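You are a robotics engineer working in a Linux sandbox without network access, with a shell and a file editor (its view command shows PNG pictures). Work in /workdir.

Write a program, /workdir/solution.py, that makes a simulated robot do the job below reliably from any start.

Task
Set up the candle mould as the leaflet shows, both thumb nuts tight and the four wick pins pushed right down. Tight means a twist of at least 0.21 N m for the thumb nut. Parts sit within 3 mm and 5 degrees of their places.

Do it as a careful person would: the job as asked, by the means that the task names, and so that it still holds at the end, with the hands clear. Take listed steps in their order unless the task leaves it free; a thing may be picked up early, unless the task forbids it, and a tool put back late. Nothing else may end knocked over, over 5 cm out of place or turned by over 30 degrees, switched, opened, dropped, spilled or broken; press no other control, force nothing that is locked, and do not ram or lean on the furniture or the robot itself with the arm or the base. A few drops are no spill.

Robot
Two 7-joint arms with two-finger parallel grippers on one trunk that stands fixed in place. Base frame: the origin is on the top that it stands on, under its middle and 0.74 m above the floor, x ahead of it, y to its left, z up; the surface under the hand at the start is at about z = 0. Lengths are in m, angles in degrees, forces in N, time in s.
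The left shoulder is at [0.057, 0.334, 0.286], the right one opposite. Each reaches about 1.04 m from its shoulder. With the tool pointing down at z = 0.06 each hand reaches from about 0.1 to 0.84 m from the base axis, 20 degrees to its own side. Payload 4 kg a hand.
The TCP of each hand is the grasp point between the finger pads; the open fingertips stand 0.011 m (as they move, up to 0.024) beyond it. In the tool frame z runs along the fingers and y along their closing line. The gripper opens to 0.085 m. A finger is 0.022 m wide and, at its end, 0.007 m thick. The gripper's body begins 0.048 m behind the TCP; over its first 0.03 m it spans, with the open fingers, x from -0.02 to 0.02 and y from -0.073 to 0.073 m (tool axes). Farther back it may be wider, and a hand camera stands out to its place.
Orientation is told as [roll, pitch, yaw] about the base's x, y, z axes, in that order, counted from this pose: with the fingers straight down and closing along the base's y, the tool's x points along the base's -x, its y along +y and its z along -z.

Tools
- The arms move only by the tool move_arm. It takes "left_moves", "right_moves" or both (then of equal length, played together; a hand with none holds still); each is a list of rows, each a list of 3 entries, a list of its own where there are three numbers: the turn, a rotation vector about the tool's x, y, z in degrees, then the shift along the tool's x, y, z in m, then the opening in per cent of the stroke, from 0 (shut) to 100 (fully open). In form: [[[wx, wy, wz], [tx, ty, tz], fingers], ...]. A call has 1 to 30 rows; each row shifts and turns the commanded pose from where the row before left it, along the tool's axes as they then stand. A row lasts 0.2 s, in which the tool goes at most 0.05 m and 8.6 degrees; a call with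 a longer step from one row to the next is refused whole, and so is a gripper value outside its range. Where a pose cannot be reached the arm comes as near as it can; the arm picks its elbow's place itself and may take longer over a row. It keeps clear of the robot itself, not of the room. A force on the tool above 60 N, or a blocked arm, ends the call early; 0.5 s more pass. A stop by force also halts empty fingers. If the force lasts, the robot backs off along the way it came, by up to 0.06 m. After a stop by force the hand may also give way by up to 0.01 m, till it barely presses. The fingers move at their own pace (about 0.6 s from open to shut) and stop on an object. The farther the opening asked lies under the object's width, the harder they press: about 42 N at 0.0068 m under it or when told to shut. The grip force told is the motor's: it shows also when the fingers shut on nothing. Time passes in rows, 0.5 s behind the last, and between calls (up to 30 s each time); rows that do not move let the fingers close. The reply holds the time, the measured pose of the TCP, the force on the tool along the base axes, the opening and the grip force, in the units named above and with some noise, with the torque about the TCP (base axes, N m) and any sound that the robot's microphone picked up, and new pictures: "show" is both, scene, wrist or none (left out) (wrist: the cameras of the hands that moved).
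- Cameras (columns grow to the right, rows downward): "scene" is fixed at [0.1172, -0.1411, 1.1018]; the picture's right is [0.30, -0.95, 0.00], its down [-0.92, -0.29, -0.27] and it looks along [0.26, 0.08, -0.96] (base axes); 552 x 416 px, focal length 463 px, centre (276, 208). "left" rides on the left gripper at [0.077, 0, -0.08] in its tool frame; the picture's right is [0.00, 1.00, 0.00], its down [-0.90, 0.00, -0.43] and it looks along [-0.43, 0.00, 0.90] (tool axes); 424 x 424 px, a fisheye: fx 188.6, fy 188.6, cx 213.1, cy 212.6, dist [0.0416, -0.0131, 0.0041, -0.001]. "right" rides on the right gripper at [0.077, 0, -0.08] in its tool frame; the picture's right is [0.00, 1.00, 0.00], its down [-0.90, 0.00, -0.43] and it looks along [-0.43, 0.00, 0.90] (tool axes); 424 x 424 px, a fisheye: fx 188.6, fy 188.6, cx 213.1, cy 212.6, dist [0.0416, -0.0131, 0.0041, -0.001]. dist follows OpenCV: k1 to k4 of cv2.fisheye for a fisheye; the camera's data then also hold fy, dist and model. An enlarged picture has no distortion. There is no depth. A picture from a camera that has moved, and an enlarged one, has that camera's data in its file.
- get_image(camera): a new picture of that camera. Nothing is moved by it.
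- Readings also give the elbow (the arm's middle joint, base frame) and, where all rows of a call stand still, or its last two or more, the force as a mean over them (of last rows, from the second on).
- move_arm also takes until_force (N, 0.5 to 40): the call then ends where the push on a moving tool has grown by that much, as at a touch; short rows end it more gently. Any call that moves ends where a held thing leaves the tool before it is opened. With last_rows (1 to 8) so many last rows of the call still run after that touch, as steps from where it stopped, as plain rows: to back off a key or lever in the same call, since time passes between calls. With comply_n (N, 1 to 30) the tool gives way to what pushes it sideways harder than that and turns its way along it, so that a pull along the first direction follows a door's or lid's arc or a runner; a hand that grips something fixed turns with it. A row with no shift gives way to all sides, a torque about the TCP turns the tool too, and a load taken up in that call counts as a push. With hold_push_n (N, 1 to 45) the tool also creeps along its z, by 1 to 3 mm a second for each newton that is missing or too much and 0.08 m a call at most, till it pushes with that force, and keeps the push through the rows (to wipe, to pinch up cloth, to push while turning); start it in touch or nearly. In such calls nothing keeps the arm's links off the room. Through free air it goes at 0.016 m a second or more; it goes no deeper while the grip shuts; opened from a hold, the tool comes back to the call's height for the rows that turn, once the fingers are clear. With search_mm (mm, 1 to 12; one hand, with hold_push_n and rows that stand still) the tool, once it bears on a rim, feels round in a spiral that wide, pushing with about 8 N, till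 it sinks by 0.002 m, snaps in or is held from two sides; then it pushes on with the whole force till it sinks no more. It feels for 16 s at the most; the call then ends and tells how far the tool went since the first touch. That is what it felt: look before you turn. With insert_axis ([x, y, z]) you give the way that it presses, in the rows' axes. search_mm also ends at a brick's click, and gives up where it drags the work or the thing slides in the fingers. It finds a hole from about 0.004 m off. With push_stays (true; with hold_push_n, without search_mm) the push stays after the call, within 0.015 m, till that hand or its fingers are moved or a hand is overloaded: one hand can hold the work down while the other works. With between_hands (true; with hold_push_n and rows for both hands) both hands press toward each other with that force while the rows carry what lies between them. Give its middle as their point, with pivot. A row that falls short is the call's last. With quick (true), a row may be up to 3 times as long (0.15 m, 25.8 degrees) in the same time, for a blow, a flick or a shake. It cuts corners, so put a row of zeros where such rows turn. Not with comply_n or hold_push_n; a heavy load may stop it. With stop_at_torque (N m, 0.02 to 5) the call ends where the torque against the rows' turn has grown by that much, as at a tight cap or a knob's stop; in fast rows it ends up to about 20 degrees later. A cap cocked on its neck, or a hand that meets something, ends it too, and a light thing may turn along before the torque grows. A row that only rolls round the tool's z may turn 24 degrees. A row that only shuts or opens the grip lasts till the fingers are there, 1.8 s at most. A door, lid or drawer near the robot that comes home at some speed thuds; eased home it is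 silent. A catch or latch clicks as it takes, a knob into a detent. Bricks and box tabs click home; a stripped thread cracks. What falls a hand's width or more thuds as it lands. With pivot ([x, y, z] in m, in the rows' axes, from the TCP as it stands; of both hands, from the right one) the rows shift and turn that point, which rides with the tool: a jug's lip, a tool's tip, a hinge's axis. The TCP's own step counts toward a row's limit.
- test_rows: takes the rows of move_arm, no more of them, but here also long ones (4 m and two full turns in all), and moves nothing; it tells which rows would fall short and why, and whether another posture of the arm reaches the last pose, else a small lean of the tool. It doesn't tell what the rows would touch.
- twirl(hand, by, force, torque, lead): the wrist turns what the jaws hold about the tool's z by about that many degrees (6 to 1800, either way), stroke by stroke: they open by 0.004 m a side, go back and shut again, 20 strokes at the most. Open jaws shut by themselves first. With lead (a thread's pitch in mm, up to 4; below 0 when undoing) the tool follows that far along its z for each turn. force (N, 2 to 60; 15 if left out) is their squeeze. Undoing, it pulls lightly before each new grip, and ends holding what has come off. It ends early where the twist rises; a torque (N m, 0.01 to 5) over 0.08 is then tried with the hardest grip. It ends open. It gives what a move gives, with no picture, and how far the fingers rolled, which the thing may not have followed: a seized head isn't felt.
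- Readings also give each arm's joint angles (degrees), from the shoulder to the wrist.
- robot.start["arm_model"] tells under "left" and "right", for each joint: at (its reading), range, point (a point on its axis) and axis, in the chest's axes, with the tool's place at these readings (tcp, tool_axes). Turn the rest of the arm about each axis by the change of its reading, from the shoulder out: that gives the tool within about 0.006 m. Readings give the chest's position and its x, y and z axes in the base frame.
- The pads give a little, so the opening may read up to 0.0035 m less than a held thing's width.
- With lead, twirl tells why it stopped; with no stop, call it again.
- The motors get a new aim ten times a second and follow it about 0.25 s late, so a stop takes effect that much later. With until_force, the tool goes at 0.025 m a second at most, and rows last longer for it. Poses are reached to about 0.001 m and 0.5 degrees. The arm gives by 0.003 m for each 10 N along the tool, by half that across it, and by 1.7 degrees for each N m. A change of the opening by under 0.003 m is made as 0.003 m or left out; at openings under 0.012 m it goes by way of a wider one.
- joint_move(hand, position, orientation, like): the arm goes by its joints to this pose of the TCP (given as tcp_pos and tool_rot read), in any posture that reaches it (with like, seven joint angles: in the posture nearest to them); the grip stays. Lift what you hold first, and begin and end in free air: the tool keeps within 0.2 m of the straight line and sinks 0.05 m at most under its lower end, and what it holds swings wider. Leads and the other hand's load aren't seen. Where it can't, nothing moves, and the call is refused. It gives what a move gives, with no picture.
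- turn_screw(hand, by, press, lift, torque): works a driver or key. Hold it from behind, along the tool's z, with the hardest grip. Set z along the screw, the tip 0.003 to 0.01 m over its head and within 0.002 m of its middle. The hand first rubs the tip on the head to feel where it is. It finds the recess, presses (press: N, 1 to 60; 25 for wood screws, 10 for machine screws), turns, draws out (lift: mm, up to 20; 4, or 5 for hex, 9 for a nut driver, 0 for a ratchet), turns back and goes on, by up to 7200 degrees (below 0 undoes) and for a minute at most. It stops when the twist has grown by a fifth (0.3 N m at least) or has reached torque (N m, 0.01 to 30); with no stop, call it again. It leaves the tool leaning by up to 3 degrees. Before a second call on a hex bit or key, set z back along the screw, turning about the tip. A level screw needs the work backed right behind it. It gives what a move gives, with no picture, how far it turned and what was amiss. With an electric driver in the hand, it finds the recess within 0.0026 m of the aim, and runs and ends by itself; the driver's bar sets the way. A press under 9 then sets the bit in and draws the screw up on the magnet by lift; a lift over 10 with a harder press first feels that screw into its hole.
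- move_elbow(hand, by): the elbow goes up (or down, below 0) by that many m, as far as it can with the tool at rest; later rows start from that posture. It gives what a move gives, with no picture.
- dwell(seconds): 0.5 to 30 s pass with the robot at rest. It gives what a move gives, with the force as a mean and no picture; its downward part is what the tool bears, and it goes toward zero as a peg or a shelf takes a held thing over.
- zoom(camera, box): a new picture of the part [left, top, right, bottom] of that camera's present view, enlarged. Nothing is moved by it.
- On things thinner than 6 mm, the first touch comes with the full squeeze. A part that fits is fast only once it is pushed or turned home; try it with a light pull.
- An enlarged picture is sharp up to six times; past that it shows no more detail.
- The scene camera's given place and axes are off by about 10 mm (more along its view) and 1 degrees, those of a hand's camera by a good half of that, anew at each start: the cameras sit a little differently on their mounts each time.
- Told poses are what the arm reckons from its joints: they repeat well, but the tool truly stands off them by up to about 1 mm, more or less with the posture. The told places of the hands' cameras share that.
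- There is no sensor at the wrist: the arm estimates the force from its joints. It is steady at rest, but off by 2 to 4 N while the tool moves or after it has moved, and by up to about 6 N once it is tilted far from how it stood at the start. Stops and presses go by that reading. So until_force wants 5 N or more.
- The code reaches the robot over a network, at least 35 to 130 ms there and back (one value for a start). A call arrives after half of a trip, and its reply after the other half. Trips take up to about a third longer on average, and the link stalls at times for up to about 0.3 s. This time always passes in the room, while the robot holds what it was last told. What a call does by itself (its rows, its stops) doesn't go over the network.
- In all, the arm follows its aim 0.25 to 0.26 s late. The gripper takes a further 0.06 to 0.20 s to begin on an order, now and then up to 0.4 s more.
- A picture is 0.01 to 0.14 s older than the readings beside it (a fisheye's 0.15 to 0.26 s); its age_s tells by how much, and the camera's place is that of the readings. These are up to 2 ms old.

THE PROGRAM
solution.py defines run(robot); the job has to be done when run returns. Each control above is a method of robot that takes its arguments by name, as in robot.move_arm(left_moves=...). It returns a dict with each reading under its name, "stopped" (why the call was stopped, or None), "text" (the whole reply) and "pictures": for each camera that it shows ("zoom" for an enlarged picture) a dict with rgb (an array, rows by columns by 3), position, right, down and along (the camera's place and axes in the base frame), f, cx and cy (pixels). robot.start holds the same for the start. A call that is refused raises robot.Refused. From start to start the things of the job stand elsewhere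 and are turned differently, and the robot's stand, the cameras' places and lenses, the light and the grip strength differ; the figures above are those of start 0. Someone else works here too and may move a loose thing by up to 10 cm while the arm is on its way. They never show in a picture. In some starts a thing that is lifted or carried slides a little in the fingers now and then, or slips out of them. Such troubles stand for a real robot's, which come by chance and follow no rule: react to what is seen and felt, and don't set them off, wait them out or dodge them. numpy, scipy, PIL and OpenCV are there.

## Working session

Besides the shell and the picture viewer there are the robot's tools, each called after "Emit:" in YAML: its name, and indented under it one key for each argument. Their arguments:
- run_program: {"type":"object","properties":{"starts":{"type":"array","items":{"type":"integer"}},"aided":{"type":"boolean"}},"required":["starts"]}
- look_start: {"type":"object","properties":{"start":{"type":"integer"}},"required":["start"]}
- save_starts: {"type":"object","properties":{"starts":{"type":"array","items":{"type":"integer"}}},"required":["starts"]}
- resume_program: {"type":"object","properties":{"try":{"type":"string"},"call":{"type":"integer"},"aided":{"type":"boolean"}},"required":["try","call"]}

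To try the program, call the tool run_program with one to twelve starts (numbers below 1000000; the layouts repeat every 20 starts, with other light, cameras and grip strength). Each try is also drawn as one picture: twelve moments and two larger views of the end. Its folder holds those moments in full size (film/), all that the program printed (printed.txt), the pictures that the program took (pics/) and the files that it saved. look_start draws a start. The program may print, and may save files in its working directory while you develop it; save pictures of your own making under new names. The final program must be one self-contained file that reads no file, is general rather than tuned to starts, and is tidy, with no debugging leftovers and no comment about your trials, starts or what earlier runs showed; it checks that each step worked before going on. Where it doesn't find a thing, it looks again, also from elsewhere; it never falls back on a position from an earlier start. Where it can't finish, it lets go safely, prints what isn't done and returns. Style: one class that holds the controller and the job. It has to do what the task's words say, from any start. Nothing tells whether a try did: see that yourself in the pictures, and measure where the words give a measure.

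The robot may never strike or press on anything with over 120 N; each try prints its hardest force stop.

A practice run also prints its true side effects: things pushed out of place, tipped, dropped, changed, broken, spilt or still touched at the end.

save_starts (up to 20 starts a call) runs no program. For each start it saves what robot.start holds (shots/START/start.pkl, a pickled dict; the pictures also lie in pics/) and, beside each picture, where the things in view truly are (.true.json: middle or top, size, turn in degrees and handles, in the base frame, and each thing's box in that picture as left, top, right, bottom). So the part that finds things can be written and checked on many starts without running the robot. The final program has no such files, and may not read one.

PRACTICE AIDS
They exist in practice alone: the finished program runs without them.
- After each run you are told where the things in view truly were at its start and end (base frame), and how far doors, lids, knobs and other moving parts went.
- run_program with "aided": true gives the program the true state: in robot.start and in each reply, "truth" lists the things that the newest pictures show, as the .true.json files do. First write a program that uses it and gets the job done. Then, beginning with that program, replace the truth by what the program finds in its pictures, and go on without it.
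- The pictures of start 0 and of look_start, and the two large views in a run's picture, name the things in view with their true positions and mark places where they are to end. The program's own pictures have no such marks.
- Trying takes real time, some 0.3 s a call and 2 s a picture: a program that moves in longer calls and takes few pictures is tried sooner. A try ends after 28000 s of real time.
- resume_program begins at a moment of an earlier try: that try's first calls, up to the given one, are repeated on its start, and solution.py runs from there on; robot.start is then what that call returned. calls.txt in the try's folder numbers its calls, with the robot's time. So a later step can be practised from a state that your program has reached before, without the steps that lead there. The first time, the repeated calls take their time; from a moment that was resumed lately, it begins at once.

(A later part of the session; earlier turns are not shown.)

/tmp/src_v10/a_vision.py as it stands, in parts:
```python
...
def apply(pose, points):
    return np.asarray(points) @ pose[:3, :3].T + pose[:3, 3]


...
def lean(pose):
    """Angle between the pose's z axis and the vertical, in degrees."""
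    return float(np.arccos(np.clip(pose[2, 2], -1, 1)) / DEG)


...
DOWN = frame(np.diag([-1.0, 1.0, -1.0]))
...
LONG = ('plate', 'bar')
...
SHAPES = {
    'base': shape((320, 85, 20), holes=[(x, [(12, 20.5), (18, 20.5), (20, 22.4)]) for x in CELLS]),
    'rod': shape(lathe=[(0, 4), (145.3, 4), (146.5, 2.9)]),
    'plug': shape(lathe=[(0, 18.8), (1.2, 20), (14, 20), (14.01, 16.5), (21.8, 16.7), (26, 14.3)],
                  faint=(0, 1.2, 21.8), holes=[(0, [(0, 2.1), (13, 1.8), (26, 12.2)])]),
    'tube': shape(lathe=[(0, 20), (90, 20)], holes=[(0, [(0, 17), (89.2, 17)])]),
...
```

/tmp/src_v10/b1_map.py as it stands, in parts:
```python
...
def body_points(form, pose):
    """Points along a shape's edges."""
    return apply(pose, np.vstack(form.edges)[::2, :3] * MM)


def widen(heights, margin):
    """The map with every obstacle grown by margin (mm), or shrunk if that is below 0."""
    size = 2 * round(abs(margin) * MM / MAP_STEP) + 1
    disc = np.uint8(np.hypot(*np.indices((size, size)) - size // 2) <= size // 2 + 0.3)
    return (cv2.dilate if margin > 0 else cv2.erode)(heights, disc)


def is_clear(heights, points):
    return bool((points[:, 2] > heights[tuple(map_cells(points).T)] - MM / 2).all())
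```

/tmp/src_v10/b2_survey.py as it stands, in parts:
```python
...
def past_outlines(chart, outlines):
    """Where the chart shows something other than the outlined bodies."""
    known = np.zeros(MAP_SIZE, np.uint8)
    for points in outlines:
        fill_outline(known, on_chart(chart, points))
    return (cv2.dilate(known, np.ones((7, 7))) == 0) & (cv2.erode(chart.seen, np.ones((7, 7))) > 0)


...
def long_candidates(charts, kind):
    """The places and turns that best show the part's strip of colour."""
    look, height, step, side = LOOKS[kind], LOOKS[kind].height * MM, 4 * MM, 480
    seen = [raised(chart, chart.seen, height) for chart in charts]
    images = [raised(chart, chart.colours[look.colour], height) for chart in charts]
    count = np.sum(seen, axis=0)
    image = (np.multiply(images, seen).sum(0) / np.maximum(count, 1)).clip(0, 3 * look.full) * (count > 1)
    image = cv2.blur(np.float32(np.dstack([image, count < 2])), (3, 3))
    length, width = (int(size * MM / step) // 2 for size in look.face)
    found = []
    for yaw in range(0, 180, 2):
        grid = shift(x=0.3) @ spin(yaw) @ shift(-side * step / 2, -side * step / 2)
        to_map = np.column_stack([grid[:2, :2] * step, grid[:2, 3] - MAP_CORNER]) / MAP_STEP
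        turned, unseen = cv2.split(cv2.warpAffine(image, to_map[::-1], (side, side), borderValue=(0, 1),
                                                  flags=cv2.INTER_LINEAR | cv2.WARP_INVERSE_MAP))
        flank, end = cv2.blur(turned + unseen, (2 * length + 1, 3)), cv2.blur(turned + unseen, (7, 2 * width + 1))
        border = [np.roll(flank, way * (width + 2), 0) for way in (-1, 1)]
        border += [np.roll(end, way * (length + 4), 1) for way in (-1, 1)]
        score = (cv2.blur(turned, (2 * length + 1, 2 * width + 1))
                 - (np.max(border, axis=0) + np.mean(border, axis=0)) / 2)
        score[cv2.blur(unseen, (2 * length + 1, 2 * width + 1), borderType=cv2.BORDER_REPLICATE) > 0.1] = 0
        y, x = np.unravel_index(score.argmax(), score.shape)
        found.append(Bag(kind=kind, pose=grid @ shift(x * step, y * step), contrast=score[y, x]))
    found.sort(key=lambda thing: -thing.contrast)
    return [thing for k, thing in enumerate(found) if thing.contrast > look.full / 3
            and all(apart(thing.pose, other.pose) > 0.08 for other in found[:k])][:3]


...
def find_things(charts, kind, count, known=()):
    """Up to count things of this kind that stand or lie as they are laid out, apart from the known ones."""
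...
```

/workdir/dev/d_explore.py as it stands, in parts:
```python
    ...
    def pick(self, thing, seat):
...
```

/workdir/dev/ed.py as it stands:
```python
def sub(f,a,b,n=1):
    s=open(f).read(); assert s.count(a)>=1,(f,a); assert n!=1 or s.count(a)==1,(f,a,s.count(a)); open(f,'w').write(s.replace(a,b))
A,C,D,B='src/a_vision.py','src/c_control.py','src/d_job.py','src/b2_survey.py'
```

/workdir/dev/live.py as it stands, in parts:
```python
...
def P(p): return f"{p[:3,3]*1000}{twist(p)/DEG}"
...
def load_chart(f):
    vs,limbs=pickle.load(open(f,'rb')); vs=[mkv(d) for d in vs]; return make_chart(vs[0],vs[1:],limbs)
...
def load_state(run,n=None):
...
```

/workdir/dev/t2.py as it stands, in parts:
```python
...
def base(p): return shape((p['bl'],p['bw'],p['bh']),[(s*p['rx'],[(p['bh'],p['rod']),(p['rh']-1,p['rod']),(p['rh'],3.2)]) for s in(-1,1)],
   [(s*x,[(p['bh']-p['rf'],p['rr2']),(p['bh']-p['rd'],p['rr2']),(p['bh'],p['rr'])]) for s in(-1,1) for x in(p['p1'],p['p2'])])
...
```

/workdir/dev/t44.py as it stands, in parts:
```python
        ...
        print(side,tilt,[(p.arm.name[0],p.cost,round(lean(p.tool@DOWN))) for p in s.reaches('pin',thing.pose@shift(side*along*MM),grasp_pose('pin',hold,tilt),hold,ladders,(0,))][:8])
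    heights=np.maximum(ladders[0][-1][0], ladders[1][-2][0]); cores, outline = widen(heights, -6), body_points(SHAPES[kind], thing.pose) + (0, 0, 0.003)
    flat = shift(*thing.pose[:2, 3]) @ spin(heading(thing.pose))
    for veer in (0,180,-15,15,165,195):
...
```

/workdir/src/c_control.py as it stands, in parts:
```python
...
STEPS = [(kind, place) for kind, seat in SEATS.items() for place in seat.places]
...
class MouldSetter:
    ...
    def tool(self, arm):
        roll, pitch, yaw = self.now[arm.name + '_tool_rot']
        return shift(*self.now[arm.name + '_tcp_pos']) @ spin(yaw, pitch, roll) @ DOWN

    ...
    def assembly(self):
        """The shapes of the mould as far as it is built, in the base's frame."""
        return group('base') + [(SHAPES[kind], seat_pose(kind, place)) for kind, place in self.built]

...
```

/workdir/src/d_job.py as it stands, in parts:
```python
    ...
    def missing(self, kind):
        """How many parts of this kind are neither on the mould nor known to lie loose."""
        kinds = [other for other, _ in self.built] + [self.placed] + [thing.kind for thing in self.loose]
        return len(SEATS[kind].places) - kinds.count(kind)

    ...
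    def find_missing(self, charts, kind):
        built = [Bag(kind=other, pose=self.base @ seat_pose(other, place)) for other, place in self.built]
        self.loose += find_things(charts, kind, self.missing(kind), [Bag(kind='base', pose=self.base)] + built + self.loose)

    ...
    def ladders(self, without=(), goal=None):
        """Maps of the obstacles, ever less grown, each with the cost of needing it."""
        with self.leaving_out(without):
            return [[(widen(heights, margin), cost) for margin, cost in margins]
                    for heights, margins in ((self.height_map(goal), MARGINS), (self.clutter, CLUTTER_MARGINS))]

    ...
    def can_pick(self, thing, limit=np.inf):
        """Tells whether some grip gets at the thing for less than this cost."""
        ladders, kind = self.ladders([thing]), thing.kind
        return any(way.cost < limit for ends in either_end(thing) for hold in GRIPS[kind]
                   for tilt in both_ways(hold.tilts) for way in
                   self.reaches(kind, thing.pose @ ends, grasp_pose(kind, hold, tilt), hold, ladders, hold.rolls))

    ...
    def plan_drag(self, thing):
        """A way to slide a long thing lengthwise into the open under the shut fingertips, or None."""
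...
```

View /workdir/v/a.png

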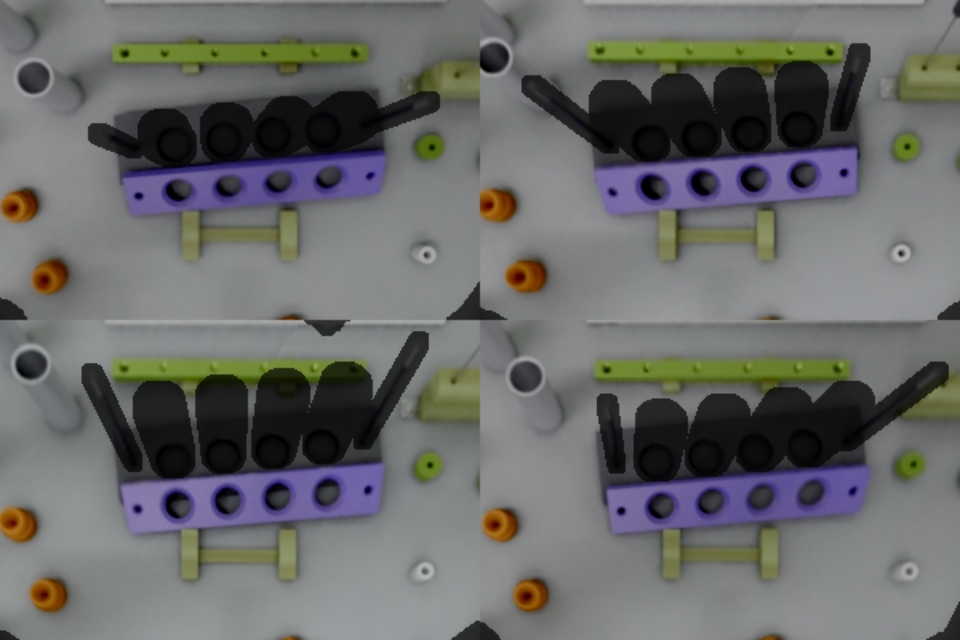

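```bash
cd /workdir && cat > /tmp/e.py <<'EOF'
exec(open('dev/ed.py').read())
B2='src/b2_survey.py'
sub(B2,'''        flank, end = cv2.blur(turned + unseen, (2 * length + 1, 3)), cv2.blur(turned + unseen, (7, 2 * width + 1))
''','''        doubtful = turned + unseen * (1 if kind == 'base' else look.full)
        flank, end = cv2.blur(doubtful, (2 * length + 1, 3)), cv2.blur(doubtful, (7, 2 * width + 1))
''')
sub(D,'''        cores, outline = widen(heights, -6), body_points(SHAPES[kind], thing.pose) + (0, 0, 0.003)
        flat =''','''        cores, part_cores = widen(heights, -6), widen(ladders[0][-1][0], -6)
        outline = body_points(SHAPES[kind], thing.pose) + (0, 0, 0.003)
        flat =''')
sub(D,'''                helps = all(is_clear(cores, apply(step, front)) for step in path) \\
                    and self.can_pick(Bag(kind=kind, pose=path[-3] @ flat), 14)
''','''                helps = all(is_clear(cores, apply(step, front)) and is_clear(part_cores, apply(step, outline))
                            for step in path) and self.can_pick(Bag(kind=kind, pose=path[-3] @ flat), 14)
''')
EOF
python /tmp/e.py; cat > dev/t45.py <<'EOF'
exec(open('/workdir/dev/live.py').read())
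for d in sorted(glob.glob('runs/025_start*'))[int(sys.argv[1])::2]:
    r=d[5:]; fs=sorted(glob.glob(d+'/state*')); ns=[int(f[-8:-4]) for f in fs]; cs=[int(f[-8:-4]) for f in sorted(glob.glob(d+'/chart*'))]
    charts=[load_chart(f'{d}/chart{n:04d}.pkl') for n in cs if n<=ns[0]]
    for kind in LONG:
        for cc in (charts[:2],charts):
            print(r,'survey',kind,len(cc),[(P(t.pose),round(float(t.contrast),2),round(float(t.match),2)) for t in find_things(cc,kind,3)],[round(float(t.contrast),2) for t in long_candidates(cc,kind)],flush=True)
    s=load_state(r,ns[1]); charts=[]; s.built=STEPS[:8]
    stack=[body_points(form,s.base@place) for form,place in s.assembly()[1:]]
    for n in [n for n in cs if n>ns[1]][:4]:
        charts.append(load_chart(f'{d}/chart{n:04d}.pkl')); charts[-1].seen&=past_outlines(charts[-1],stack)
        if len(charts)>1:
            s.find_missing(charts,'plate')
            if not s.missing('plate'): break
    th=[t for t in s.loose if t.kind=='plate'][0]; s.loose=[t for t in s.loose if t.kind not in('plug','tube')]
    p=s.plan_drag(th); print(r,'seek',len(charts),P(inv(s.base)@th.pose),round(th.evidence,2),'pick',s.can_pick(th),p and (p.arm.name,round(lean(p.pick.tool@DOWN)),p.slide[:3,3]@s.base[:3,:3]*1000),flush=True)
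EOF
(python dev/t45.py 0 > /tmp/o1.txt 2>&1 & python dev/t45.py 1 > /tmp/o2.txt 2>&1; wait); cat /tmp/o1.txt /tmp/o2.txt | cut -c10-200
```

```text
161 survey plate 2 [('[209.  -90.6   8.1][ -9.  -17.6 123.2]', 0.18, 0.81)] [0.18, 0.05]
161 survey plate 4 [('[208.6 -90.8   8.2][ -8.6 -17.1 123.2]', 0.17, 0.95)] [0.17]
161 survey bar 2 [('[476.4 -50.4  11.3][-0.   0.  90.1]', 0.15, 0.74)] [0.15]
161 survey bar 4 [('[476.  -49.7  10.4][ 0.1 -0.1 90. ]', 0.16, 0.78)] [0.16]
161 seek 2 [-0.4 59.5  9.9][-16.5  -0.9   0. ] 1.73 pick False None
164 survey plate 2 [('[154.8   0.4   9.5][-0.3 -0.9 90. ]', 0.18, 0.87)] [0.18]
164 survey plate 4 [('[154.8   0.4   9.5][-0.3 -0.9 90. ]', 0.17, 0.87)] [0.17]
164 survey bar 2 [('[374.2   0.6  12.7][-0.1  0.  89.9]', 0.17, 0.76)] [0.17, 0.05]
164 survey bar 4 [('[374.4   0.6  12.4][-0.1 -0.  89.9]', 0.17, 0.76)] [0.17, 0.05]
164 seek 2 [-20.9  60.1  14. ][-8.2 -0.3 -2.5] 1.84 pick False ('right', 22, array([195.3,  43.3,  -0. ]))
170 survey plate 2 [('[255.6  50.1   9.2][ 1.3  0.3 90.2]', 0.18, 0.83)] [0.18]
170 survey plate 5 [('[254.9  50.6   9. ][ 1.   0.6 90. ]', 0.17, 0.84)] [0.17]
170 survey bar 2 [('[475.1  49.4  11.1][-0.  -0.  90.1]', 0.16, 0.81)] [0.16]
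170 survey bar 5 [('[476.2  49.4  10.6][-0.1 -0.  90.1]', 0.15, 0.82)] [0.15]
170 seek 2 [ 0.6 87.9  9.8][ 1.8 -0.6  0.7] 1.76 pick True ('right', 2, array([200. ,   2.2,  -0. ]))
174 survey plate 2 [('[256.8 -50.5   8.7][ 0.9  0.3 89.9]', 0.18, 0.89)] [0.18]
174 survey plate 4 [('[256.8 -50.5   8.7][ 0.9  0.3 89.9]', 0.18, 0.89)] [0.18]
174 survey bar 2 [('[477.2 -50.4   9.9][ 0.1 -0.2 89.9]', 0.15, 0.8)] [0.15]
174 survey bar 4 [('[476.2 -49.9  10.4][ 0.1 -0.1 90. ]', 0.16, 0.84)] [0.16]
174 seek 2 [-2.  64.3 11.8][-23.1   0.5  -0.2] 1.82 pick False ('right', 23, array([200. ,  -0.9,  -0. ]))
163 survey plate 2 [('[276.3 -99.3  10.1][-0.7  0.2 91.4]', 0.17, 0.83)] [0.17]
163 survey plate 4 [('[275.6 -99.3   9.6][-0.1 -0.4 91.7]', 0.17, 0.92)] [0.17]
163 survey bar 2 [('[476.7 -51.   11. ][ 0.1 -0.2 90.1]', 0.15, 0.81)] [0.15]
163 survey bar 4 [('[475.8 -50.2  10.9][ 0.1 -0.1 90. ]', 0.16, 0.86)] [0.16]
163 seek 2 [27.2 66.6 10.6][-21.9  -0.2  -0.1] 1.92 pick True ('right', 22, array([200. ,  -0.1,  -0. ]))
165 survey plate 2 [('[204.8   0.5   7.9][ 1.  -0.4 90.1]', 0.17, 0.85)] [0.17]
165 survey plate 4 [('[204.1   0.8   8.4][ 1.  -0.4 90.1]', 0.17, 0.85)] [0.17]
165 survey bar 2 [('[424.4   0.1  11. ][-0.  -0.1 90.1]', 0.16, 0.79)] [0.16]
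165 survey bar 4 [('[425.6  -0.5  10.7][-0.  0. 90.]', 0.17, 0.83)] [0.17]
165 seek 2 [-0.7 51.1 13.2][-17.5   0.3  -0.6] 1.68 pick False None
171 survey plate 2 [('[201.3 -52.   10.3][ 0.2 -4.1 58. ]', 0.17, 0.9)] [0.17, 0.05]
171 survey plate 4 [('[201.3 -52.   10.3][ 0.2 -4.1 58. ]', 0.16, 0.9)] [0.16]
171 survey bar 2 [('[475.6 -51.1  10.5][-0.1  0.1 90.1]', 0.16, 0.8)] [0.16]
171 survey bar 4 [('[475.7 -51.   10.4][-0.1  0.  90.1]', 0.16, 0.8)] [0.16, 0.05]
171 seek 2 [-40.5  56.4  17.2][-10.    0.5   7.4] 1.8 pick False ('right', 10, array([238.1,  30.4,  -0. ]))
```

```bash
cd /workdir && cat > /tmp/e.py <<'EOF'
exec(open('dev/ed.py').read())
sub(D,'''        cores, part_cores = widen(heights, -6), widen(ladders[0][-1][0], -6)
''','''        cores, part_cores = widen(heights, -6), widen(ladders[0][-1][0], -6) - 0.006
''')
EOF
python /tmp/e.py; sed -i 's/for kind in LONG:/for kind in ():/' dev/t45.py; (python dev/t45.py 0 > /tmp/o1.txt 2>&1 & python dev/t45.py 1 > /tmp/o2.txt 2>&1; wait); cat /tmp/o1.txt /tmp/o2.txt | cut -c10-200
```

```text
161 seek 2 [-0.4 59.5  9.9][-16.5  -0.9   0. ] 1.73 pick False ('right', 31, array([200. ,   0.5,   0. ]))
164 seek 2 [-20.9  60.1  14. ][-8.2 -0.3 -2.5] 1.84 pick False ('right', 22, array([195.3,  43.3,  -0. ]))
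170 seek 2 [ 0.6 87.9  9.8][ 1.8 -0.6  0.7] 1.76 pick True ('right', 2, array([200. ,   2.2,  -0. ]))
174 seek 2 [-2.  64.3 11.8][-23.1   0.5  -0.2] 1.82 pick False ('right', 23, array([200. ,  -0.9,  -0. ]))
163 seek 2 [27.2 66.6 10.6][-21.9  -0.2  -0.1] 1.92 pick True ('right', 22, array([200. ,  -0.1,  -0. ]))
165 seek 2 [-0.7 51.1 13.2][-17.5   0.3  -0.6] 1.68 pick False ('left', 30, array([-192.6,   53.9,   -0. ]))
171 seek 2 [-40.5  56.4  17.2][-10.    0.5   7.4] 1.8 pick False ('right', 10, array([238.1,  30.4,  -0. ]))
```

```bash
cd /workdir; ls; ls src dev runs; cat build.sh; wc -l src/*.py; free -g; nproc
```

```text
build.sh
dev
pics
runs
shots
solution.py
src
start0
t_truth.py
v
dev:
ba.py
brief.sh
ctl0.py
d_explore.py
ed.py
ex1.py
ex2.py
ex3.py
lib0.py
live.py
mock.py
mont.py
off.py
par1.pkl
res.sh
src_run024
stats.py
sv.py
t1.py
t10.py
t11.py
t12.py
t13.py
t14.py
t15.py
t16.py
t17.py
t18.py
t19.py
t2.py
t20.py
t21.py
t22.py
t23.py
t24.py
t25.py
t26.py
t27.py
t28.py
t29.py
t3.py
t30.py
t31.py
t32.py
t33.py
t34.py
t35.py
t36.py
t37.py
t38.py
t39.py
t4.py
t41.py
t42.py
t43.py
t44.py
t45.py
t5.py
t6.py
t7.py
t7b.py
t8.py
t9.py
tail.py
vis.py
x_drag.py
x_drop.py
x_fast.py
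x_nut.py

runs:
002_start0
003_start0
004_start0
005_start14
005_start3
006_start14
007_start14
008_start14
009_start14
010_start13
010_start19
010_start7
010_start9
011_start20
011_start21
011_start24
011_start29
011_start34
011_start35
011_start36
011_start37
011_start38
011_start39
012_start100
012_start101
012_start113
013_start100
013_start101
013_start113
014_start113
015_start113
016_start106
016_start110
016_start111
016_start118
017_start120
017_start121
017_start122
017_start123
017_start124
017_start125
017_start126
017_start127
017_start128
017_start129
017_start130
017_start131
018_start132
018_start133
018_start134
018_start135
018_start136
018_start138
018_start139
018_start146
018_start149
019_start132
019_start133
019_start135
019_start136
019_start137
019_start138
019_start139
019_start146
019_start149
020_start100
020_start126
020_start133
020_start135
020_start136
020_start138
020_start139
020_start146
020_start149
021_start100
021_start126
021_start133
021_start135
021_start136
021_start139
021_start142
021_start145
021_start148
022_start150
022_start151
022_start152
022_start153
022_start154
022_start155
022_start156
023_start150
023_start151
023_start152
023_start153
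023_start154
023_start155
023_start156
024_start201
024_start202
024_start203
024_start204
024_start205
024_start207
024_start210
024_start211
024_start214
025_start161
025_start163
025_start164
025_start165
025_start170
025_start171
025_start174

src:
a_vision.py
b1_map.py
b2_survey.py
c_control.py
d_job.py
#!/bin/sh
cat src/*.py "$@" > solution.py && python -c "import ast;ast.parse(open('solution.py').read())"
   427 src/a_vision.py
    37 src/b1_map.py
   389 src/b2_survey.py
   447 src/c_control.py
   763 src/d_job.py
  2063 total
               total        used        free      shared  buff/cache   available
Mem:               3           0           2           0           0           3
Swap:              0           0           0
2
```

```bash
cd /workdir; cat src/d_job.py
```

```text
    def locate(self, arm, thing, span):
        """Measures a loose thing within span (mm) of where it was; tells whether it is there."""
        form, long = SHAPES[thing.kind], thing.kind in LONG
        points, pivot = body_points(form, thing.pose), thing.pose if long else hub(thing)
        reach = 0.025 if is_racked(thing) else 0.2
        views = [self.zoom(arm, points[norm(points - pivot[:3, 3], axis=1) < reach], span * MM)]
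        if long:
            views += [self.zoom(arm, apply(thing.pose, np.array([(0, 0, 0.01), (x, 0, 0.01)])), 0.03)
                      for x in (-0.12, 0.12)]
            sigmas, spans = (5, 5, 5, 3 if thing.kind == 'plate' else 0.5, 1, 3), (span, span, span, 0, 0, span / 5)
        else:
            sigmas = (5, 5, *np.minimum(leeway(thing), (1.5, 2, 2, 8)))
            spans = (span, span, 0, 0, 0, sigmas[5] / 2)
        with self.leaving_out([thing]):
            found = measure(views, [(form, inv(pivot) @ thing.pose)], pivot, sigmas, spans, self.scene())
        if found.match < 0.5 or found.count < 15:
            return False
        if is_racked(thing):
            thing.pose = shift(*found.pose[:2, 3], thing.pose[2, 3]) @ spin(heading(thing.pose))
        else:
            thing.pose = found.pose @ inv(pivot) @ thing.pose
        return True

    def locate_base(self, arm, spots):
        """Measures the mould, with closer looks at the spots (its own mm)."""
        screens = bodies(self.loose)
        if arm.held:
            screens.append((SHAPES[arm.held.kind], self.tool(arm) @ arm.held.in_hand))
        views = [self.zoom(arm, corners(SHAPES['base'], self.base), 0.005)]
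        views += [self.zoom(arm, apply(self.base, np.array(spot) * MM), 0.035) for spot in spots]
        level = shift(*self.base[:2, 3]) @ spin(heading(self.base))
        found = measure(views, self.assembly(), level, (5, 5, 0.3, 0.002, 0.002, 2), (7, 7, 0, 0, 0, 1.5), screens)
        if found.match < 0.33 or found.count < 60:
            self.lost.append(('base', self.base))
            raise Trouble('the mould is not where it was')
        self.base = found.pose

    def look_in_hand(self, arm):
        """Measures how the held part sits between the fingers, searching ever wider if it has slid."""
        thing, tool = arm.held, self.tool(arm)
        form, pose = SHAPES[thing.kind], tool @ thing.in_hand
        points = body_points(form, pose)
        if thing.kind in LONG:
            points = points[apply(inv(tool), points)[:, 0] > -0.06]
        views = [self.zoom(arm, points, 0.008)]
        pivot = tool @ shift(z=(fingertip(thing.width) - 8) * MM)
        sigmas, searches = (3, 0.3, 3, 0.5, 3, 0.4), (None, (3, 0, 4, 0, 3, 0), (8, 0, 14, 0, 14, 0))
        if thing.kind == 'pin':
            pivot, sigmas, searches = pose @ shift(z=PIN_HEAD), (0.1, 0.3, 3, 0.7, 0.01, 0.01), [(0, 0, 6, 1.5, 0, 0)]
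        best = Bag(pose=pivot, match=0.35)
        for spans in searches:
            found = measure(views, [(form, inv(pivot) @ pose)], pivot, sigmas, spans, self.scene())
            if found.match > best.match + 0.1 and found.count > 25:
                best = found
            if best.match > 0.75:
                break
        thing.in_hand = inv(tool) @ best.pose @ inv(pivot) @ pose

    def look_at_tip(self, arm, pose):
        """Measures how a held pin has swung between the pads, from near this pose and against three backgrounds."""
        head, views = arm.held.in_hand @ shift(z=PIN_HEAD), []
        for side in (-0.01, 0.01, 0):
            self.move(arm, pose @ shift(y=side), step=0.02)
            views.append(self.zoom(arm, apply(self.tool(arm), arm.held.in_hand[:3, 3]), 0.042))
        arm.held.in_hand = head @ spin(0, pin_swing(views, head)) @ shift(z=-PIN_HEAD)

    def inspect(self, arm, kind, seat):
        """The pose of a part that has been let go at its seat, though perhaps not yet right down."""
        form, proud = SHAPES[kind], PROUD.get(kind, 0)
        pose = shift(z=proud * MM) @ self.base @ seat
        points = body_points(form, pose)
        views = [self.zoom(arm, points[points[:, 2] > points[:, 2].max() - 0.03], 0.008 + proud * MM)]
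        found = measure(views, [(form, np.eye(4))], pose, (1.5, 1.5, 1 + proud, 0.3, 0.3, 0.2),
                        (2, 2, 1.4 * proud, 0, 0, 0), self.scene())
        return found.pose if found.match > 0.5 else None

    # ------------------------------------------------------------ survey

    def chart(self, arm):
        tiles = [self.view(arm, [left, top, left + 140, top + 140]) for top in (25, 135) for left in (20, 142, 264)]
        limbs = []
        for other in self.arms:
            pose, points, _ = self.forward(other, self.joints(other))
            chain = [points[1] * (1, 1, 0), points[1], points[3], apply(pose, (0, 0, -WRIST))]
            chain += [pose[:3, 3]] * (other is not arm)
            limbs += [point for ends in zip(chain, chain[1:]) for point in np.linspace(*ends, 12)]
        return make_chart(self.view(arm), tiles, limbs)

    def tour(self, charts, stations):
        """Adds a chart from high above each station, or from as near as the arm gets, and yields after each."""
        for side, ahead, left in stations:
            arm, wanted = self.arms[side < 0], at_height(self.bench @ shift(ahead, left), 0.42)
            way = self.home(arm)[:3, 3] - wanted[:3, 3]
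            poses = (shift(*(way * part)) @ wanted @ spin(yaw * side) @ DOWN
                     for part, yaw in product(np.arange(0, 1, 0.1), (45, 90, 0, 135, -45)))
            pose = next((pose for pose in poses if self.posture(arm, pose) is not None), None)
            if pose is not None and not arm.held and all(apart(pose, chart.whole.tool) > 0.06 for chart in charts):
                with suppress(Trouble):
                    self.travel(arm, pose)
                    self.fingers(arm, 85)
                    charts.append(self.chart(arm))
                    yield

    @staticmethod
    def home(arm):
        return shift(0.25, 0.19 * arm.side, 0.42) @ spin(0, -10) @ DOWN

    def first_look(self):
        """Raises both hands, calibrates their cameras and finds how the bench lies before the robot."""
        for arm in self.arms:
            self.move(arm, self.home(arm), rest=0)
        for arm in self.arms:
            for yaw in (0, 40, 80):
                self.swing(arm, self.home(arm) @ spin(-yaw * arm.side))
                if self.calibrate(arm):
                    break
        charts = [self.chart(arm) for arm in self.arms]
        for kind, behind in (('bar', 0.0), ('base', 0.1)):
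            for thing in find_things(charts, kind, 1):
                self.bench = shift(*thing.pose[:2, 3]) @ spin(heading(thing.pose) % 180 - 90) @ shift(behind)
                self.wall = self.bench @ shift(x=0.17)
                return charts
        self.bench = shift(x=0.3)
        return charts

    def missing(self, kind):
        """How many parts of this kind are neither on the mould nor known to lie loose."""
        kinds = [other for other, _ in self.built] + [self.placed] + [thing.kind for thing in self.loose]
        return len(SEATS[kind].places) - kinds.count(kind)

    def survey(self):
        """Looks from one place after another till the mould and all its parts are found, and maps the rest."""
        charts = self.first_look()
        for _ in self.tour(charts, STATIONS):
            if len(charts) > 3 and (self.base is not None or self.find_base(charts)):
                self.take_stock(charts)
                for kind in filter(self.missing, SEATS) if len(charts) > 4 else ():
                    if kind not in LONG and self.examine(kind, self.suspects(charts, kind, True)):
                        self.take_stock(charts)
                if not any(map(self.missing, SEATS)):
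                    break
        if self.base is None:
            raise Trouble('the base is not to be seen')

    def find_base(self, charts):
        bases = find_things(charts, 'base', 1)
        if self.built:
            bases = [confirm(charts, Bag(kind='base', pose=pose, contrast=1), self.assembly(), ())
                     for pose in [self.base] + [base.pose @ spin(yaw) for base in bases for yaw in (0, 180)]]
            bases = [base for base in bases if base.match > 0.45]
        if bases:
            pose = max(bases, key=lambda base: base.match).pose
            self.base = pose @ spin(180 * (self.base is not None and pose[:3, 0] @ self.base[:3, 0] < 0))
        return bool(bases)

    def find_missing(self, charts, kind):
        built = [Bag(kind=other, pose=self.base @ seat_pose(other, place)) for other, place in self.built]
        self.loose += find_things(charts, kind, self.missing(kind), [Bag(kind='base', pose=self.base)] + built + self.loose)

    def outlines(self):
        leaflet = [] if self.leaflet is None else [(LEAFLET, self.leaflet)]
        return [body_points(form, pose) for form, pose in self.scene() + leaflet] + self.stand()

    def take_stock(self, charts):
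        """Finds the parts as they are laid out, the furniture, and what else stands on the table."""
        for kind in filter(self.missing, list(LOOKS)[1:]):
            self.find_missing(charts, kind)
        pins = [thing for thing in self.loose if thing.kind == 'pin']
        pins = [pin for pin in pins if in_rack(pin, pins)]
        if self.leaflet is None and len(pins) > 1:
            self.leaflet, self.wall = find_furniture(charts, pins)
            self.bench[:3, :3] = self.wall[:3, :3]
        self.rests = [thing.pose for thing in self.loose if thing.kind in LONG]
        self.clutter, self.table = clutter_heights(charts, self.outlines())
        for thing in [Bag(kind='base', pose=self.base)] + self.loose:
            radius, top = STANDS.get(thing.kind, (0.17 if thing.kind == 'base' else 0.05, 1))
            self.table |= around(thing.pose, radius)
            np.minimum(self.clutter, top, out=self.clutter, where=around(thing.pose, radius))

    def suspects(self, charts, kind, anywhere):
        """Spots that may hold a missing part, told by its shape or colour or as new; as a rule on bare table only."""
        least = (0.33 if anywhere else 0.5) * LOOKS[kind].full
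        spots = [thing.pose for thing in round_candidates(charts, kind) if thing.contrast > least]
        if kind != 'pin':
            blobs = (clutter_heights(charts, self.outlines())[0] > 0) & (widen(self.clutter, 6) == 0)
            spots += blob_places(charts, kind, blobs)
        elif self.built:
            bearing, shaft = np.maximum(self.height_map(), self.clutter) + 0.015, np.linspace((0, 0, -PIN_HEAD), 0, 40)
            spots = [head for head in fallen_pins(charts, self.outlines()) if not is_clear(bearing, apply(head, shaft))] + spots
        else:
            pins = [hub(thing) @ frame(self.bench[:3, :3]) for thing in self.loose if thing.kind == kind]
            spots = [pin @ shift(y=side * 0.039) for pin in pins for side in (-1, 1)] + spots
        bare = widen(np.uint8(self.table), -20)
        areas = [bare] + [widen(bare, 80) - bare] * anywhere
        return [spot for area in areas for spot in spots if area[tuple(map_cells(spot[:3, 3]))]]

    def make_out(self, kind, spot, floor):
        """The part that is at this spot, or None; one that lies askew is looked at from three sides."""
        screens = [(form, pose) for form, pose in self.scene() if form is not SHAPES['base']]
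        if lean(spot) > 1:
            views, thing = [], Bag(kind=kind, pose=spot @ shift(z=-PIN_HEAD), askew=True)
        else:
            views = [self.zoom(self.go_over(spot), spot[:3, 3], 0.07 if kind == 'tube' else 0.055)]
            thing = identify(views[0], kind, spot[:3, 3], floor, screens)
        if thing and thing.askew:
            points = body_points(SHAPES[kind], thing.pose)
            while len(views) < 3:
                views.append(self.zoom(self.go_over(shift(*points.mean(0)), views), points, 0.025))
            return thing if triangulate(views, thing, screens) else None
        return thing

    def examine(self, kind, spots):
        """Looks closely at a few of the spots for missing parts, and notes them however they lie."""
        heights, looks, before = self.height_map(), 0, len(self.loose)
        taken = [hub(Bag(kind=kind, pose=pose)) for form, pose in self.scene() if form is SHAPES[kind]]
        for spot in spots:
            if looks == 3 or not self.missing(kind):
                break
            tried = taken + [old for other, old in self.looked_at if other == kind]
            buried = heights[tuple(map_cells(spot[:3, 3]))] > (0.18 if kind == 'pin' else 0.15)
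            if buried or any(apart(spot, pose) < 0.016 for pose in tried):
                continue
            self.looked_at.append((kind, spot))
            with suppress(Trouble):
                thing = self.make_out(kind, spot, np.median(heights[around(spot, 0.012)]))
                looks += 1
                if thing and all(norm((hub(thing) - pose)[:3, 3]) > 0.011 for pose in taken):
                    self.loose.append(thing)
                    taken.append(hub(thing))
                    self.clutter[around(hub(thing), 0.025)] = 0
        return len(self.loose) > before

    def seek(self, kind, near):
        """Looks for the mould or for a missing part, first where it was last and then ever farther off."""
        charts, self.looked_at = [], []
        if kind not in (*LONG, 'base') and self.examine(kind, [near]):
            return
        stations = sorted(STATIONS, key=lambda station: apart(self.bench @ shift(*station[1:]), near))
        stack = [body_points(form, self.base @ place) for form, place in self.assembly()[1:]]
        for _ in self.tour(charts, stations):
            if kind in LONG:
                charts[-1].seen &= past_outlines(charts[-1], stack)
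            if len(charts) > 1:
                if kind in LONG:
                    self.find_missing(charts, kind)
                elif kind != 'base':
                    spots = self.suspects(charts[-6:], kind, len(charts) > 4)
                    self.examine(kind, sorted(spots, key=lambda spot: apart(spot, near) > 0.3))
                if self.find_base(charts) if kind == 'base' else not self.missing(kind):
                    return

    # ---------------------------------------------------------- planning

    def ladders(self, without=(), goal=None):
        """Maps of the obstacles, ever less grown, each with the cost of needing it."""
        with self.leaving_out(without):
            return [[(widen(heights, margin), cost) for margin, cost in margins]
                    for heights, margins in ((self.height_map(goal), MARGINS), (self.clutter, CLUTTER_MARGINS))]

    def reaches(self, kind, pose, grasp, hold, ladders, rolls):
        """The ways in which the arms can hold a part at this pose; each has a cost."""
        opened = np.vstack([hand_points(hold.width), hand_points(hold.width + 2 * FINGER_ROOM)])
< truncated lines 264-461 >
...his pose."""
        return shift(z=height * MM) @ pose @ inv(arm.held.in_hand)

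    def has_room(self, arm, pose):
        """Tells whether the hand's body stays clear while it holds its part in this pose."""
        points = hand_points(self.width(arm))
        return is_clear(self.height_map(), apply(self.holding(arm, pose), points[points[:, 2] < -0.06]))

    def offsets(self, arm, pose):
        """How far the held part's mouths are from where this pose would put them (mm)."""
        points = mouths(arm.held.kind)
        return (apply(self.tool(arm) @ arm.held.in_hand, points) - apply(pose, points)) / MM

    def release(self, arm):
        thing, arm.held = arm.held, None
        self.fingers(arm, thing.width + 2 * FINGER_ROOM - 2)

    def set_down(self, arm, spot, bare=False):
        """Puts the held part down in this pose, if asked only on bare table, and withdraws the hand."""
        thing, planned = arm.held, inv(arm.plan.grasp)
        tool = spot @ arm.plan.grasp
        self.travel(arm, self.hover(tool, tool[2, 3] - underside(thing.kind, spot)))
        self.look_in_hand(arm)
        if not self.has_room(arm, spot):
            thing.in_hand = shift(*hub(Bag(kind=thing.kind, pose=thing.in_hand))[:3, 3]) \
                @ inv(hub(Bag(kind=thing.kind, pose=planned))) @ planned
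        self.feel(arm, self.holding(arm, spot, 8), step=0.01)
        if all(self.feel(arm, self.holding(arm, spot, -4), force, 0.003) > 9 for force in (6, 10)) and bare:
            self.clutter[around(spot, 0.02)] = 0.02
            raise Trouble(f'the {thing.kind} meets something on the table')
        thing.pose = shift(*self.offsets(arm, spot).mean(0)[:2] * MM) @ spot
        thing.askew = thing.askew and underside(thing.kind, spot) > 0.002
        self.release(arm)
        self.loose.append(thing)
        self.rise(arm)

    def take(self, kind, seat):
        """Gets a part of this kind into a grip that can seat it; returns the arm that holds it."""
        arm = self.busy_arm()
        if arm:
            plan = arm.plan
            puts = self.reaches(kind, seat, plan.grasp, plan.hold, self.ladders(goal=seat), (0,)) * (plan.spot is None)
            plan.put = min((put for put in puts if put.arm is arm), key=lambda put: put.cost, default=None)
            if plan.put and plan.put.cost < 30:
                return arm
            self.put_back(arm)
        for _ in range(6):
            things = [thing for thing in self.loose if thing.kind == kind]
            if not things:
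                self.lost.append((kind, self.base))
                raise Trouble(f'no {kind} is to be seen')
            on_mould = [thing for thing in things if overlaps(thing, Bag(kind='base', pose=self.base))]
            plan = self.choose(on_mould[:1] or things, seat)
            self.carry_out(plan)
            if plan.spot is None:
                return plan.arm
        raise Trouble(f'the {kind} cannot be gripped for its seat')

    def drag(self, plan):
        """Slides the planned thing along the table; where that leaves it has to be seen."""
        arm, thing = plan.arm, plan.thing
        with self.trying(arm, plan.pick):
            self.fingers(arm, 0)
            self.travel(arm, self.hover(plan.pick.tool))
            point = inv(thing.pose) @ plan.pick.tool
            self.locate(arm, thing, 12)
            touch = frame(plan.pick.tool[:3, :3], (thing.pose @ point)[:3, 3])
            self.feel(arm, touch @ shift(z=-0.02), step=0.01)
            if self.feel(arm, touch @ shift(z=0.005), 6, 0.002) > 11:
                raise Trouble(f'the hand cannot get at the {thing.kind}')
            self.send(arm, [STILL] * 5, hold_push_n=DRAG_PUSH)
            self.move(arm, plan.slide @ self.tool(arm), 0.01, hold_push_n=DRAG_PUSH)
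            thing.pose = plan.slide @ thing.pose
            self.lose(thing)

    def carry_out(self, plan):
        """Fetches the planned thing, and sets it down again if it is bound for the table."""
        if plan.hold is None:
            self.drag(plan)
        self.fetch(plan)
        if plan.spot is not None:
            with self.trying(plan.arm, plan.put):
                self.set_down(plan.arm, plan.spot @ plan.put.turned, bare=True)

    def put_back(self, arm):
        self.set_down(arm, arm.held.pose @ arm.plan.turned)

    def look_ahead(self):
        """Moves parts to open places if the stack that is to grow on the base would shut them in."""
        for thing in [thing for thing in self.loose if thing.kind in ('plate', 'spacer', 'bar', 'nut')]:
            built, self.built = self.built, STEPS[:STEPS.index((thing.kind, SEATS[thing.kind].places[0]))]
            with self.leaving_out([other for other in self.loose if other.kind in dict(self.built)]):
                shut_in, self.built = not self.can_pick(thing, 9), built
            plan = shut_in and not self.busy_arm() and self.plan_by_table(thing, self.base @ seat_pose(thing.kind, 0))
            if plan:
                self.carry_out(plan)

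    # ----------------------------------------------------------- fitting

    def aim(self, arm, seat):
        """Brings the held part over its seat and measures both."""
        kind, entry, above = arm.held.kind, SEATS[arm.held.kind].entry, arm.plan.put.above
        if kind in LONG:
            poses = [shift(*(self.base[:3, 1] * side + (0, 0, 0.02))) @ above for side in (-0.1, 0.1)]
            heights, hand = widen(np.maximum(self.height_map(), self.clutter), 14), hand_points(self.width(arm))
            poses = [pose for pose in poses if self.posture(arm, pose) is not None and is_clear(heights, apply(pose, hand))]
            self.travel(arm, min(poses, key=lambda pose: apart(pose, self.tool(arm)), default=above))
            self.look_in_hand(arm)
            self.locate_base(arm, [(x, 0, 150) for x in RODS])
            self.move(arm, self.holding(arm, self.base @ seat, entry + 30))
        else:
            spots = [seat[:3, 3] / MM + (0, 0, entry)]
            self.travel(arm, above)
            self.look_in_hand(arm)
            self.locate_base(arm, spots)
            if self.offsets(arm, self.base @ seat)[0, 2] > entry + 60:
                self.feel(arm, self.holding(arm, self.base @ seat, entry + 30), step=0.01)
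                self.locate_base(arm, spots)

    def line_up(self, arm, goal, height):
        """Holds the part just above its way in, as exactly as the arm can."""
        if arm.held.kind == 'pin':
            self.look_at_tip(arm, self.holding(arm, goal, height + 42))
        if not self.has_room(arm, goal):
            raise Trouble(f'the {arm.held.kind} has turned too far in the fingers')
        self.feel(arm, self.holding(arm, goal, height + 5))
        self.look_in_hand(arm)
        for _ in range(4):
            self.feel(arm, self.holding(arm, goal, height))
            if norm(self.offsets(arm, goal)[:, :2], axis=1).max() < 0.5:
                return

    def engage(self, arm, seat):
        """Starts the held part on its seat, shifting it after each miss; returns the pose that let it in."""
        kind, goal = arm.held.kind, self.base @ seat
        entry, play, probe = SEATS[kind].entry, SEATS[kind].play, SEATS[kind].probe
        errors = np.random.default_rng().standard_t(5, (400, 3)) * SEATS[kind].scatter
        guesses = [goal @ shift(x * MM, y * MM) @ spin(yaw) for x, y, yaw in errors]
        places = np.array([apply(guess, mouths(kind))[:, :2] for guess in guesses])
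        belief = np.ones(len(guesses))

        def chance(tried):
            return (1 + np.tanh((play - norm(places - tried, axis=2) / MM) / 0.6)) / 2

        for _ in range(9):
            self.line_up(arm, goal, entry + 3)
            tried = chance(apply(self.tool(arm) @ arm.held.in_hand, mouths(kind))[:, :2])
            for force in (7,) if kind in LONG else (7, 11):
                if self.feel(arm, self.holding(arm, goal, entry - probe), force, 0.003) < 1.5:
                    break
            self.look_in_hand(arm)
            depths = entry - self.offsets(arm, goal)[:, 2]
            inside = depths > probe - 2.5
            if inside.all():
                return goal
            belief *= np.where(inside, tried, 1 - tried).prod(1) + 0.01
            goal = guesses[np.argmax([belief @ chance(place).prod(1) for place in places])]
            self.move(arm, shift(z=(depths.max() + 6) * MM) @ self.tool(arm), step=0.005, rest=0)
        raise Trouble(f'the {kind} does not go in')

    def lower(self, arm, goal, height):
        """Slides the engaged part down till it rests within height (mm) of the goal, working it if it sticks."""
        kind = arm.held.kind
        for attempt in range(4):
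            if attempt > 1:
                path = [(0, 0, 0)] + [(np.cos(k) * attempt / 2, np.sin(k) * attempt / 2, -3) for k in range(8)] + [(0, 0, -3)]
                self.send(arm, [((0, 0, 0), way * MM @ self.tool(arm)[:3, :3]) for way in np.diff(path, axis=0)])
            self.feel(arm, self.holding(arm, goal, -5), 12 if attempt else 7, 0.004)
            self.look_in_hand(arm)
            heights = self.offsets(arm, goal)[:, 2]
            if heights.max() < height:
                return
            if np.ptp(heights) > 5:
                self.feel(arm, self.holding(arm, goal, heights.max() + 2), 14)
        if self.feel(arm, self.holding(arm, goal, SEATS[kind].entry + 8), 14) > 5:
            self.release(arm)
        raise Trouble(f'the {kind} sticks above its seat')

    def twirl(self, arm, by, torque=NUT_TORQUES[0]):
        """Turns the nut between the fingers; tells whether it withstood the torque from the start."""
        reply = self.call('twirl', hand=arm.name, by=by, force=20, torque=torque, lead=np.sign(by) * THREAD_PITCH)
        arm.opening = self.width(arm)
        return 'torque asked' in reply['text'] and abs(reply['fingers rolled']) < 30

    def tighten(self, arm, seat):
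        """Runs the nut that sits on its rod down till it is tight, backing it off if it binds on the way.

        If the fingers slide on a nut that is down, it has had all they can give: less is asked to prove that.
        """
        hold, tight, torques = GRIPS['nut'][0], False, list(NUT_TORQUES)
        self.fingers(arm, hold.width + 2 * FINGER_ROOM + 2)
        for _ in range(12):
            pose = self.inspect(arm, 'nut', seat)
            if pose is None:
                break
            height = (inv(self.base @ seat) @ pose)[2, 3] / MM
            if tight and height < 2.5:
                return
            goal = shift(*pose[:3, 3]) @ spin(heading(self.tool(arm) @ DOWN)) @ grasp_pose('nut', hold, 0)
            if self.feel(arm, goal) > 3:
                break
            if tight:
                self.twirl(arm, -240)
            torque = torques.pop(0) if height < 1 and len(torques) > 1 else torques[0]
            tight = self.twirl(arm, float(np.clip(360 * (height + 2) / THREAD_PITCH, 360, 1800)), torque)
        raise Trouble('the nut does not get tight')

    def press(self, arm, seat):
        """Presses a pin that stands in the mould right down with the shut fingertips."""
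        grasp = grasp_pose('pin', grip(0, SHAPES['pin'].size[2]), 0)
        touch = shift(*(self.base @ seat)[:3, 3]) @ spin(heading(self.tool(arm) @ DOWN)) @ grasp
        self.move(arm, shift(z=0.025) @ touch, step=0.01, rest=0)
        self.fingers(arm, 0)
        self.feel(arm, shift(z=-0.008) @ touch, 15, 0.002)
        for _ in range(3):
            self.send(arm, [STILL] * 10, hold_push_n=PIN_PUSH)
            if abs(self.tool(arm)[2, 3] - touch[2, 3]) < 2 * MM:
                return
        raise Trouble('the pin does not go right down')

    def put_on(self, kind, seat):
        """Fetches a part and lets go of it on its seat; returns the arm that did."""
        arm = self.take(kind, shift(z=PROUD.get(kind, 0) * MM) @ self.base @ seat)
        seat = seat @ arm.plan.put.turned
        with self.trying(arm, arm.plan.put):
            self.aim(arm, seat)
            self.placed = kind
            goal = self.engage(arm, seat)
        self.lower(arm, self.base @ seat if kind == 'pin' else goal, {'nut': 8.5, 'pin': 12}.get(kind, 3))
        if kind == 'nut':
            arm.held = None
            self.twirl(arm, 360)
        else:
            self.release(arm)
        self.rise(arm)
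        return arm

    def install(self, kind, place):
        """Fits one part of this kind at this place along the mould (mm), or finishes what a former try began."""
        seat, arm = seat_pose(kind, place), None
        if self.busy_arm() or not self.placed:
            self.placed = None
            arm = self.put_on(kind, seat)
        if arm is None or lean(self.tool(arm) @ DOWN) > 20 or self.inspect(arm, kind, seat) is None:
            arm = self.go_over(self.base @ seat)
            self.locate_base(arm, [seat[:3, 3] / MM])
            if self.inspect(arm, kind, seat) is None:
                self.placed = None
                self.lost.append((kind, self.base @ seat))
                raise Trouble(f'the {kind} is not on its seat')
        if kind == 'nut':
            self.tighten(arm, seat)
        elif kind == 'pin':
            self.press(arm, seat)
        self.rise(arm)
        self.built.append((kind, place))
        self.placed = None

    # ----------------------------------------------------------- the job

    def persist(self, step, *arguments):
        """Does a step; after a mishap it lifts the hands, seeks what got lost and tries again."""
        for attempt in range(TRIES):
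            try:
                for arm in self.arms * (attempt > 0):
                    self.rise(arm)
                while self.lost:
                    kind, near = self.lost.pop()
                    if kind == 'base' or self.missing(kind):
                        self.seek(kind, near)
                return step(*arguments)
            except Trouble as trouble:
                last = trouble
        raise last

    def withdraw(self):
        """Puts back whatever a hand still holds and turns both arms aside."""
        for arm in self.arms:
            with suppress(Trouble):
                self.rise(arm)
                if arm.held:
                    self.put_back(arm)
        for arm in self.arms:
            with suppress(Trouble):
                self.park(arm)

    def work(self):
        try:
            self.survey()
            for kind, place in STEPS:
                if (kind, place) == ('tube', CELLS[0]):
                    with suppress(Trouble):
                        self.persist(self.look_ahead)
                self.persist(self.install, kind, place)
        except Exception as trouble:
            left = [kind for kind, _ in STEPS[len(self.built):]]
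            print(f'Stopped: {trouble}. Not done:', ', '.join(f'{left.count(kind)} x {kind}' for kind in dict.fromkeys(left)))
        finally:
            self.withdraw()


def run(robot):
    MouldSetter(robot).work()
```

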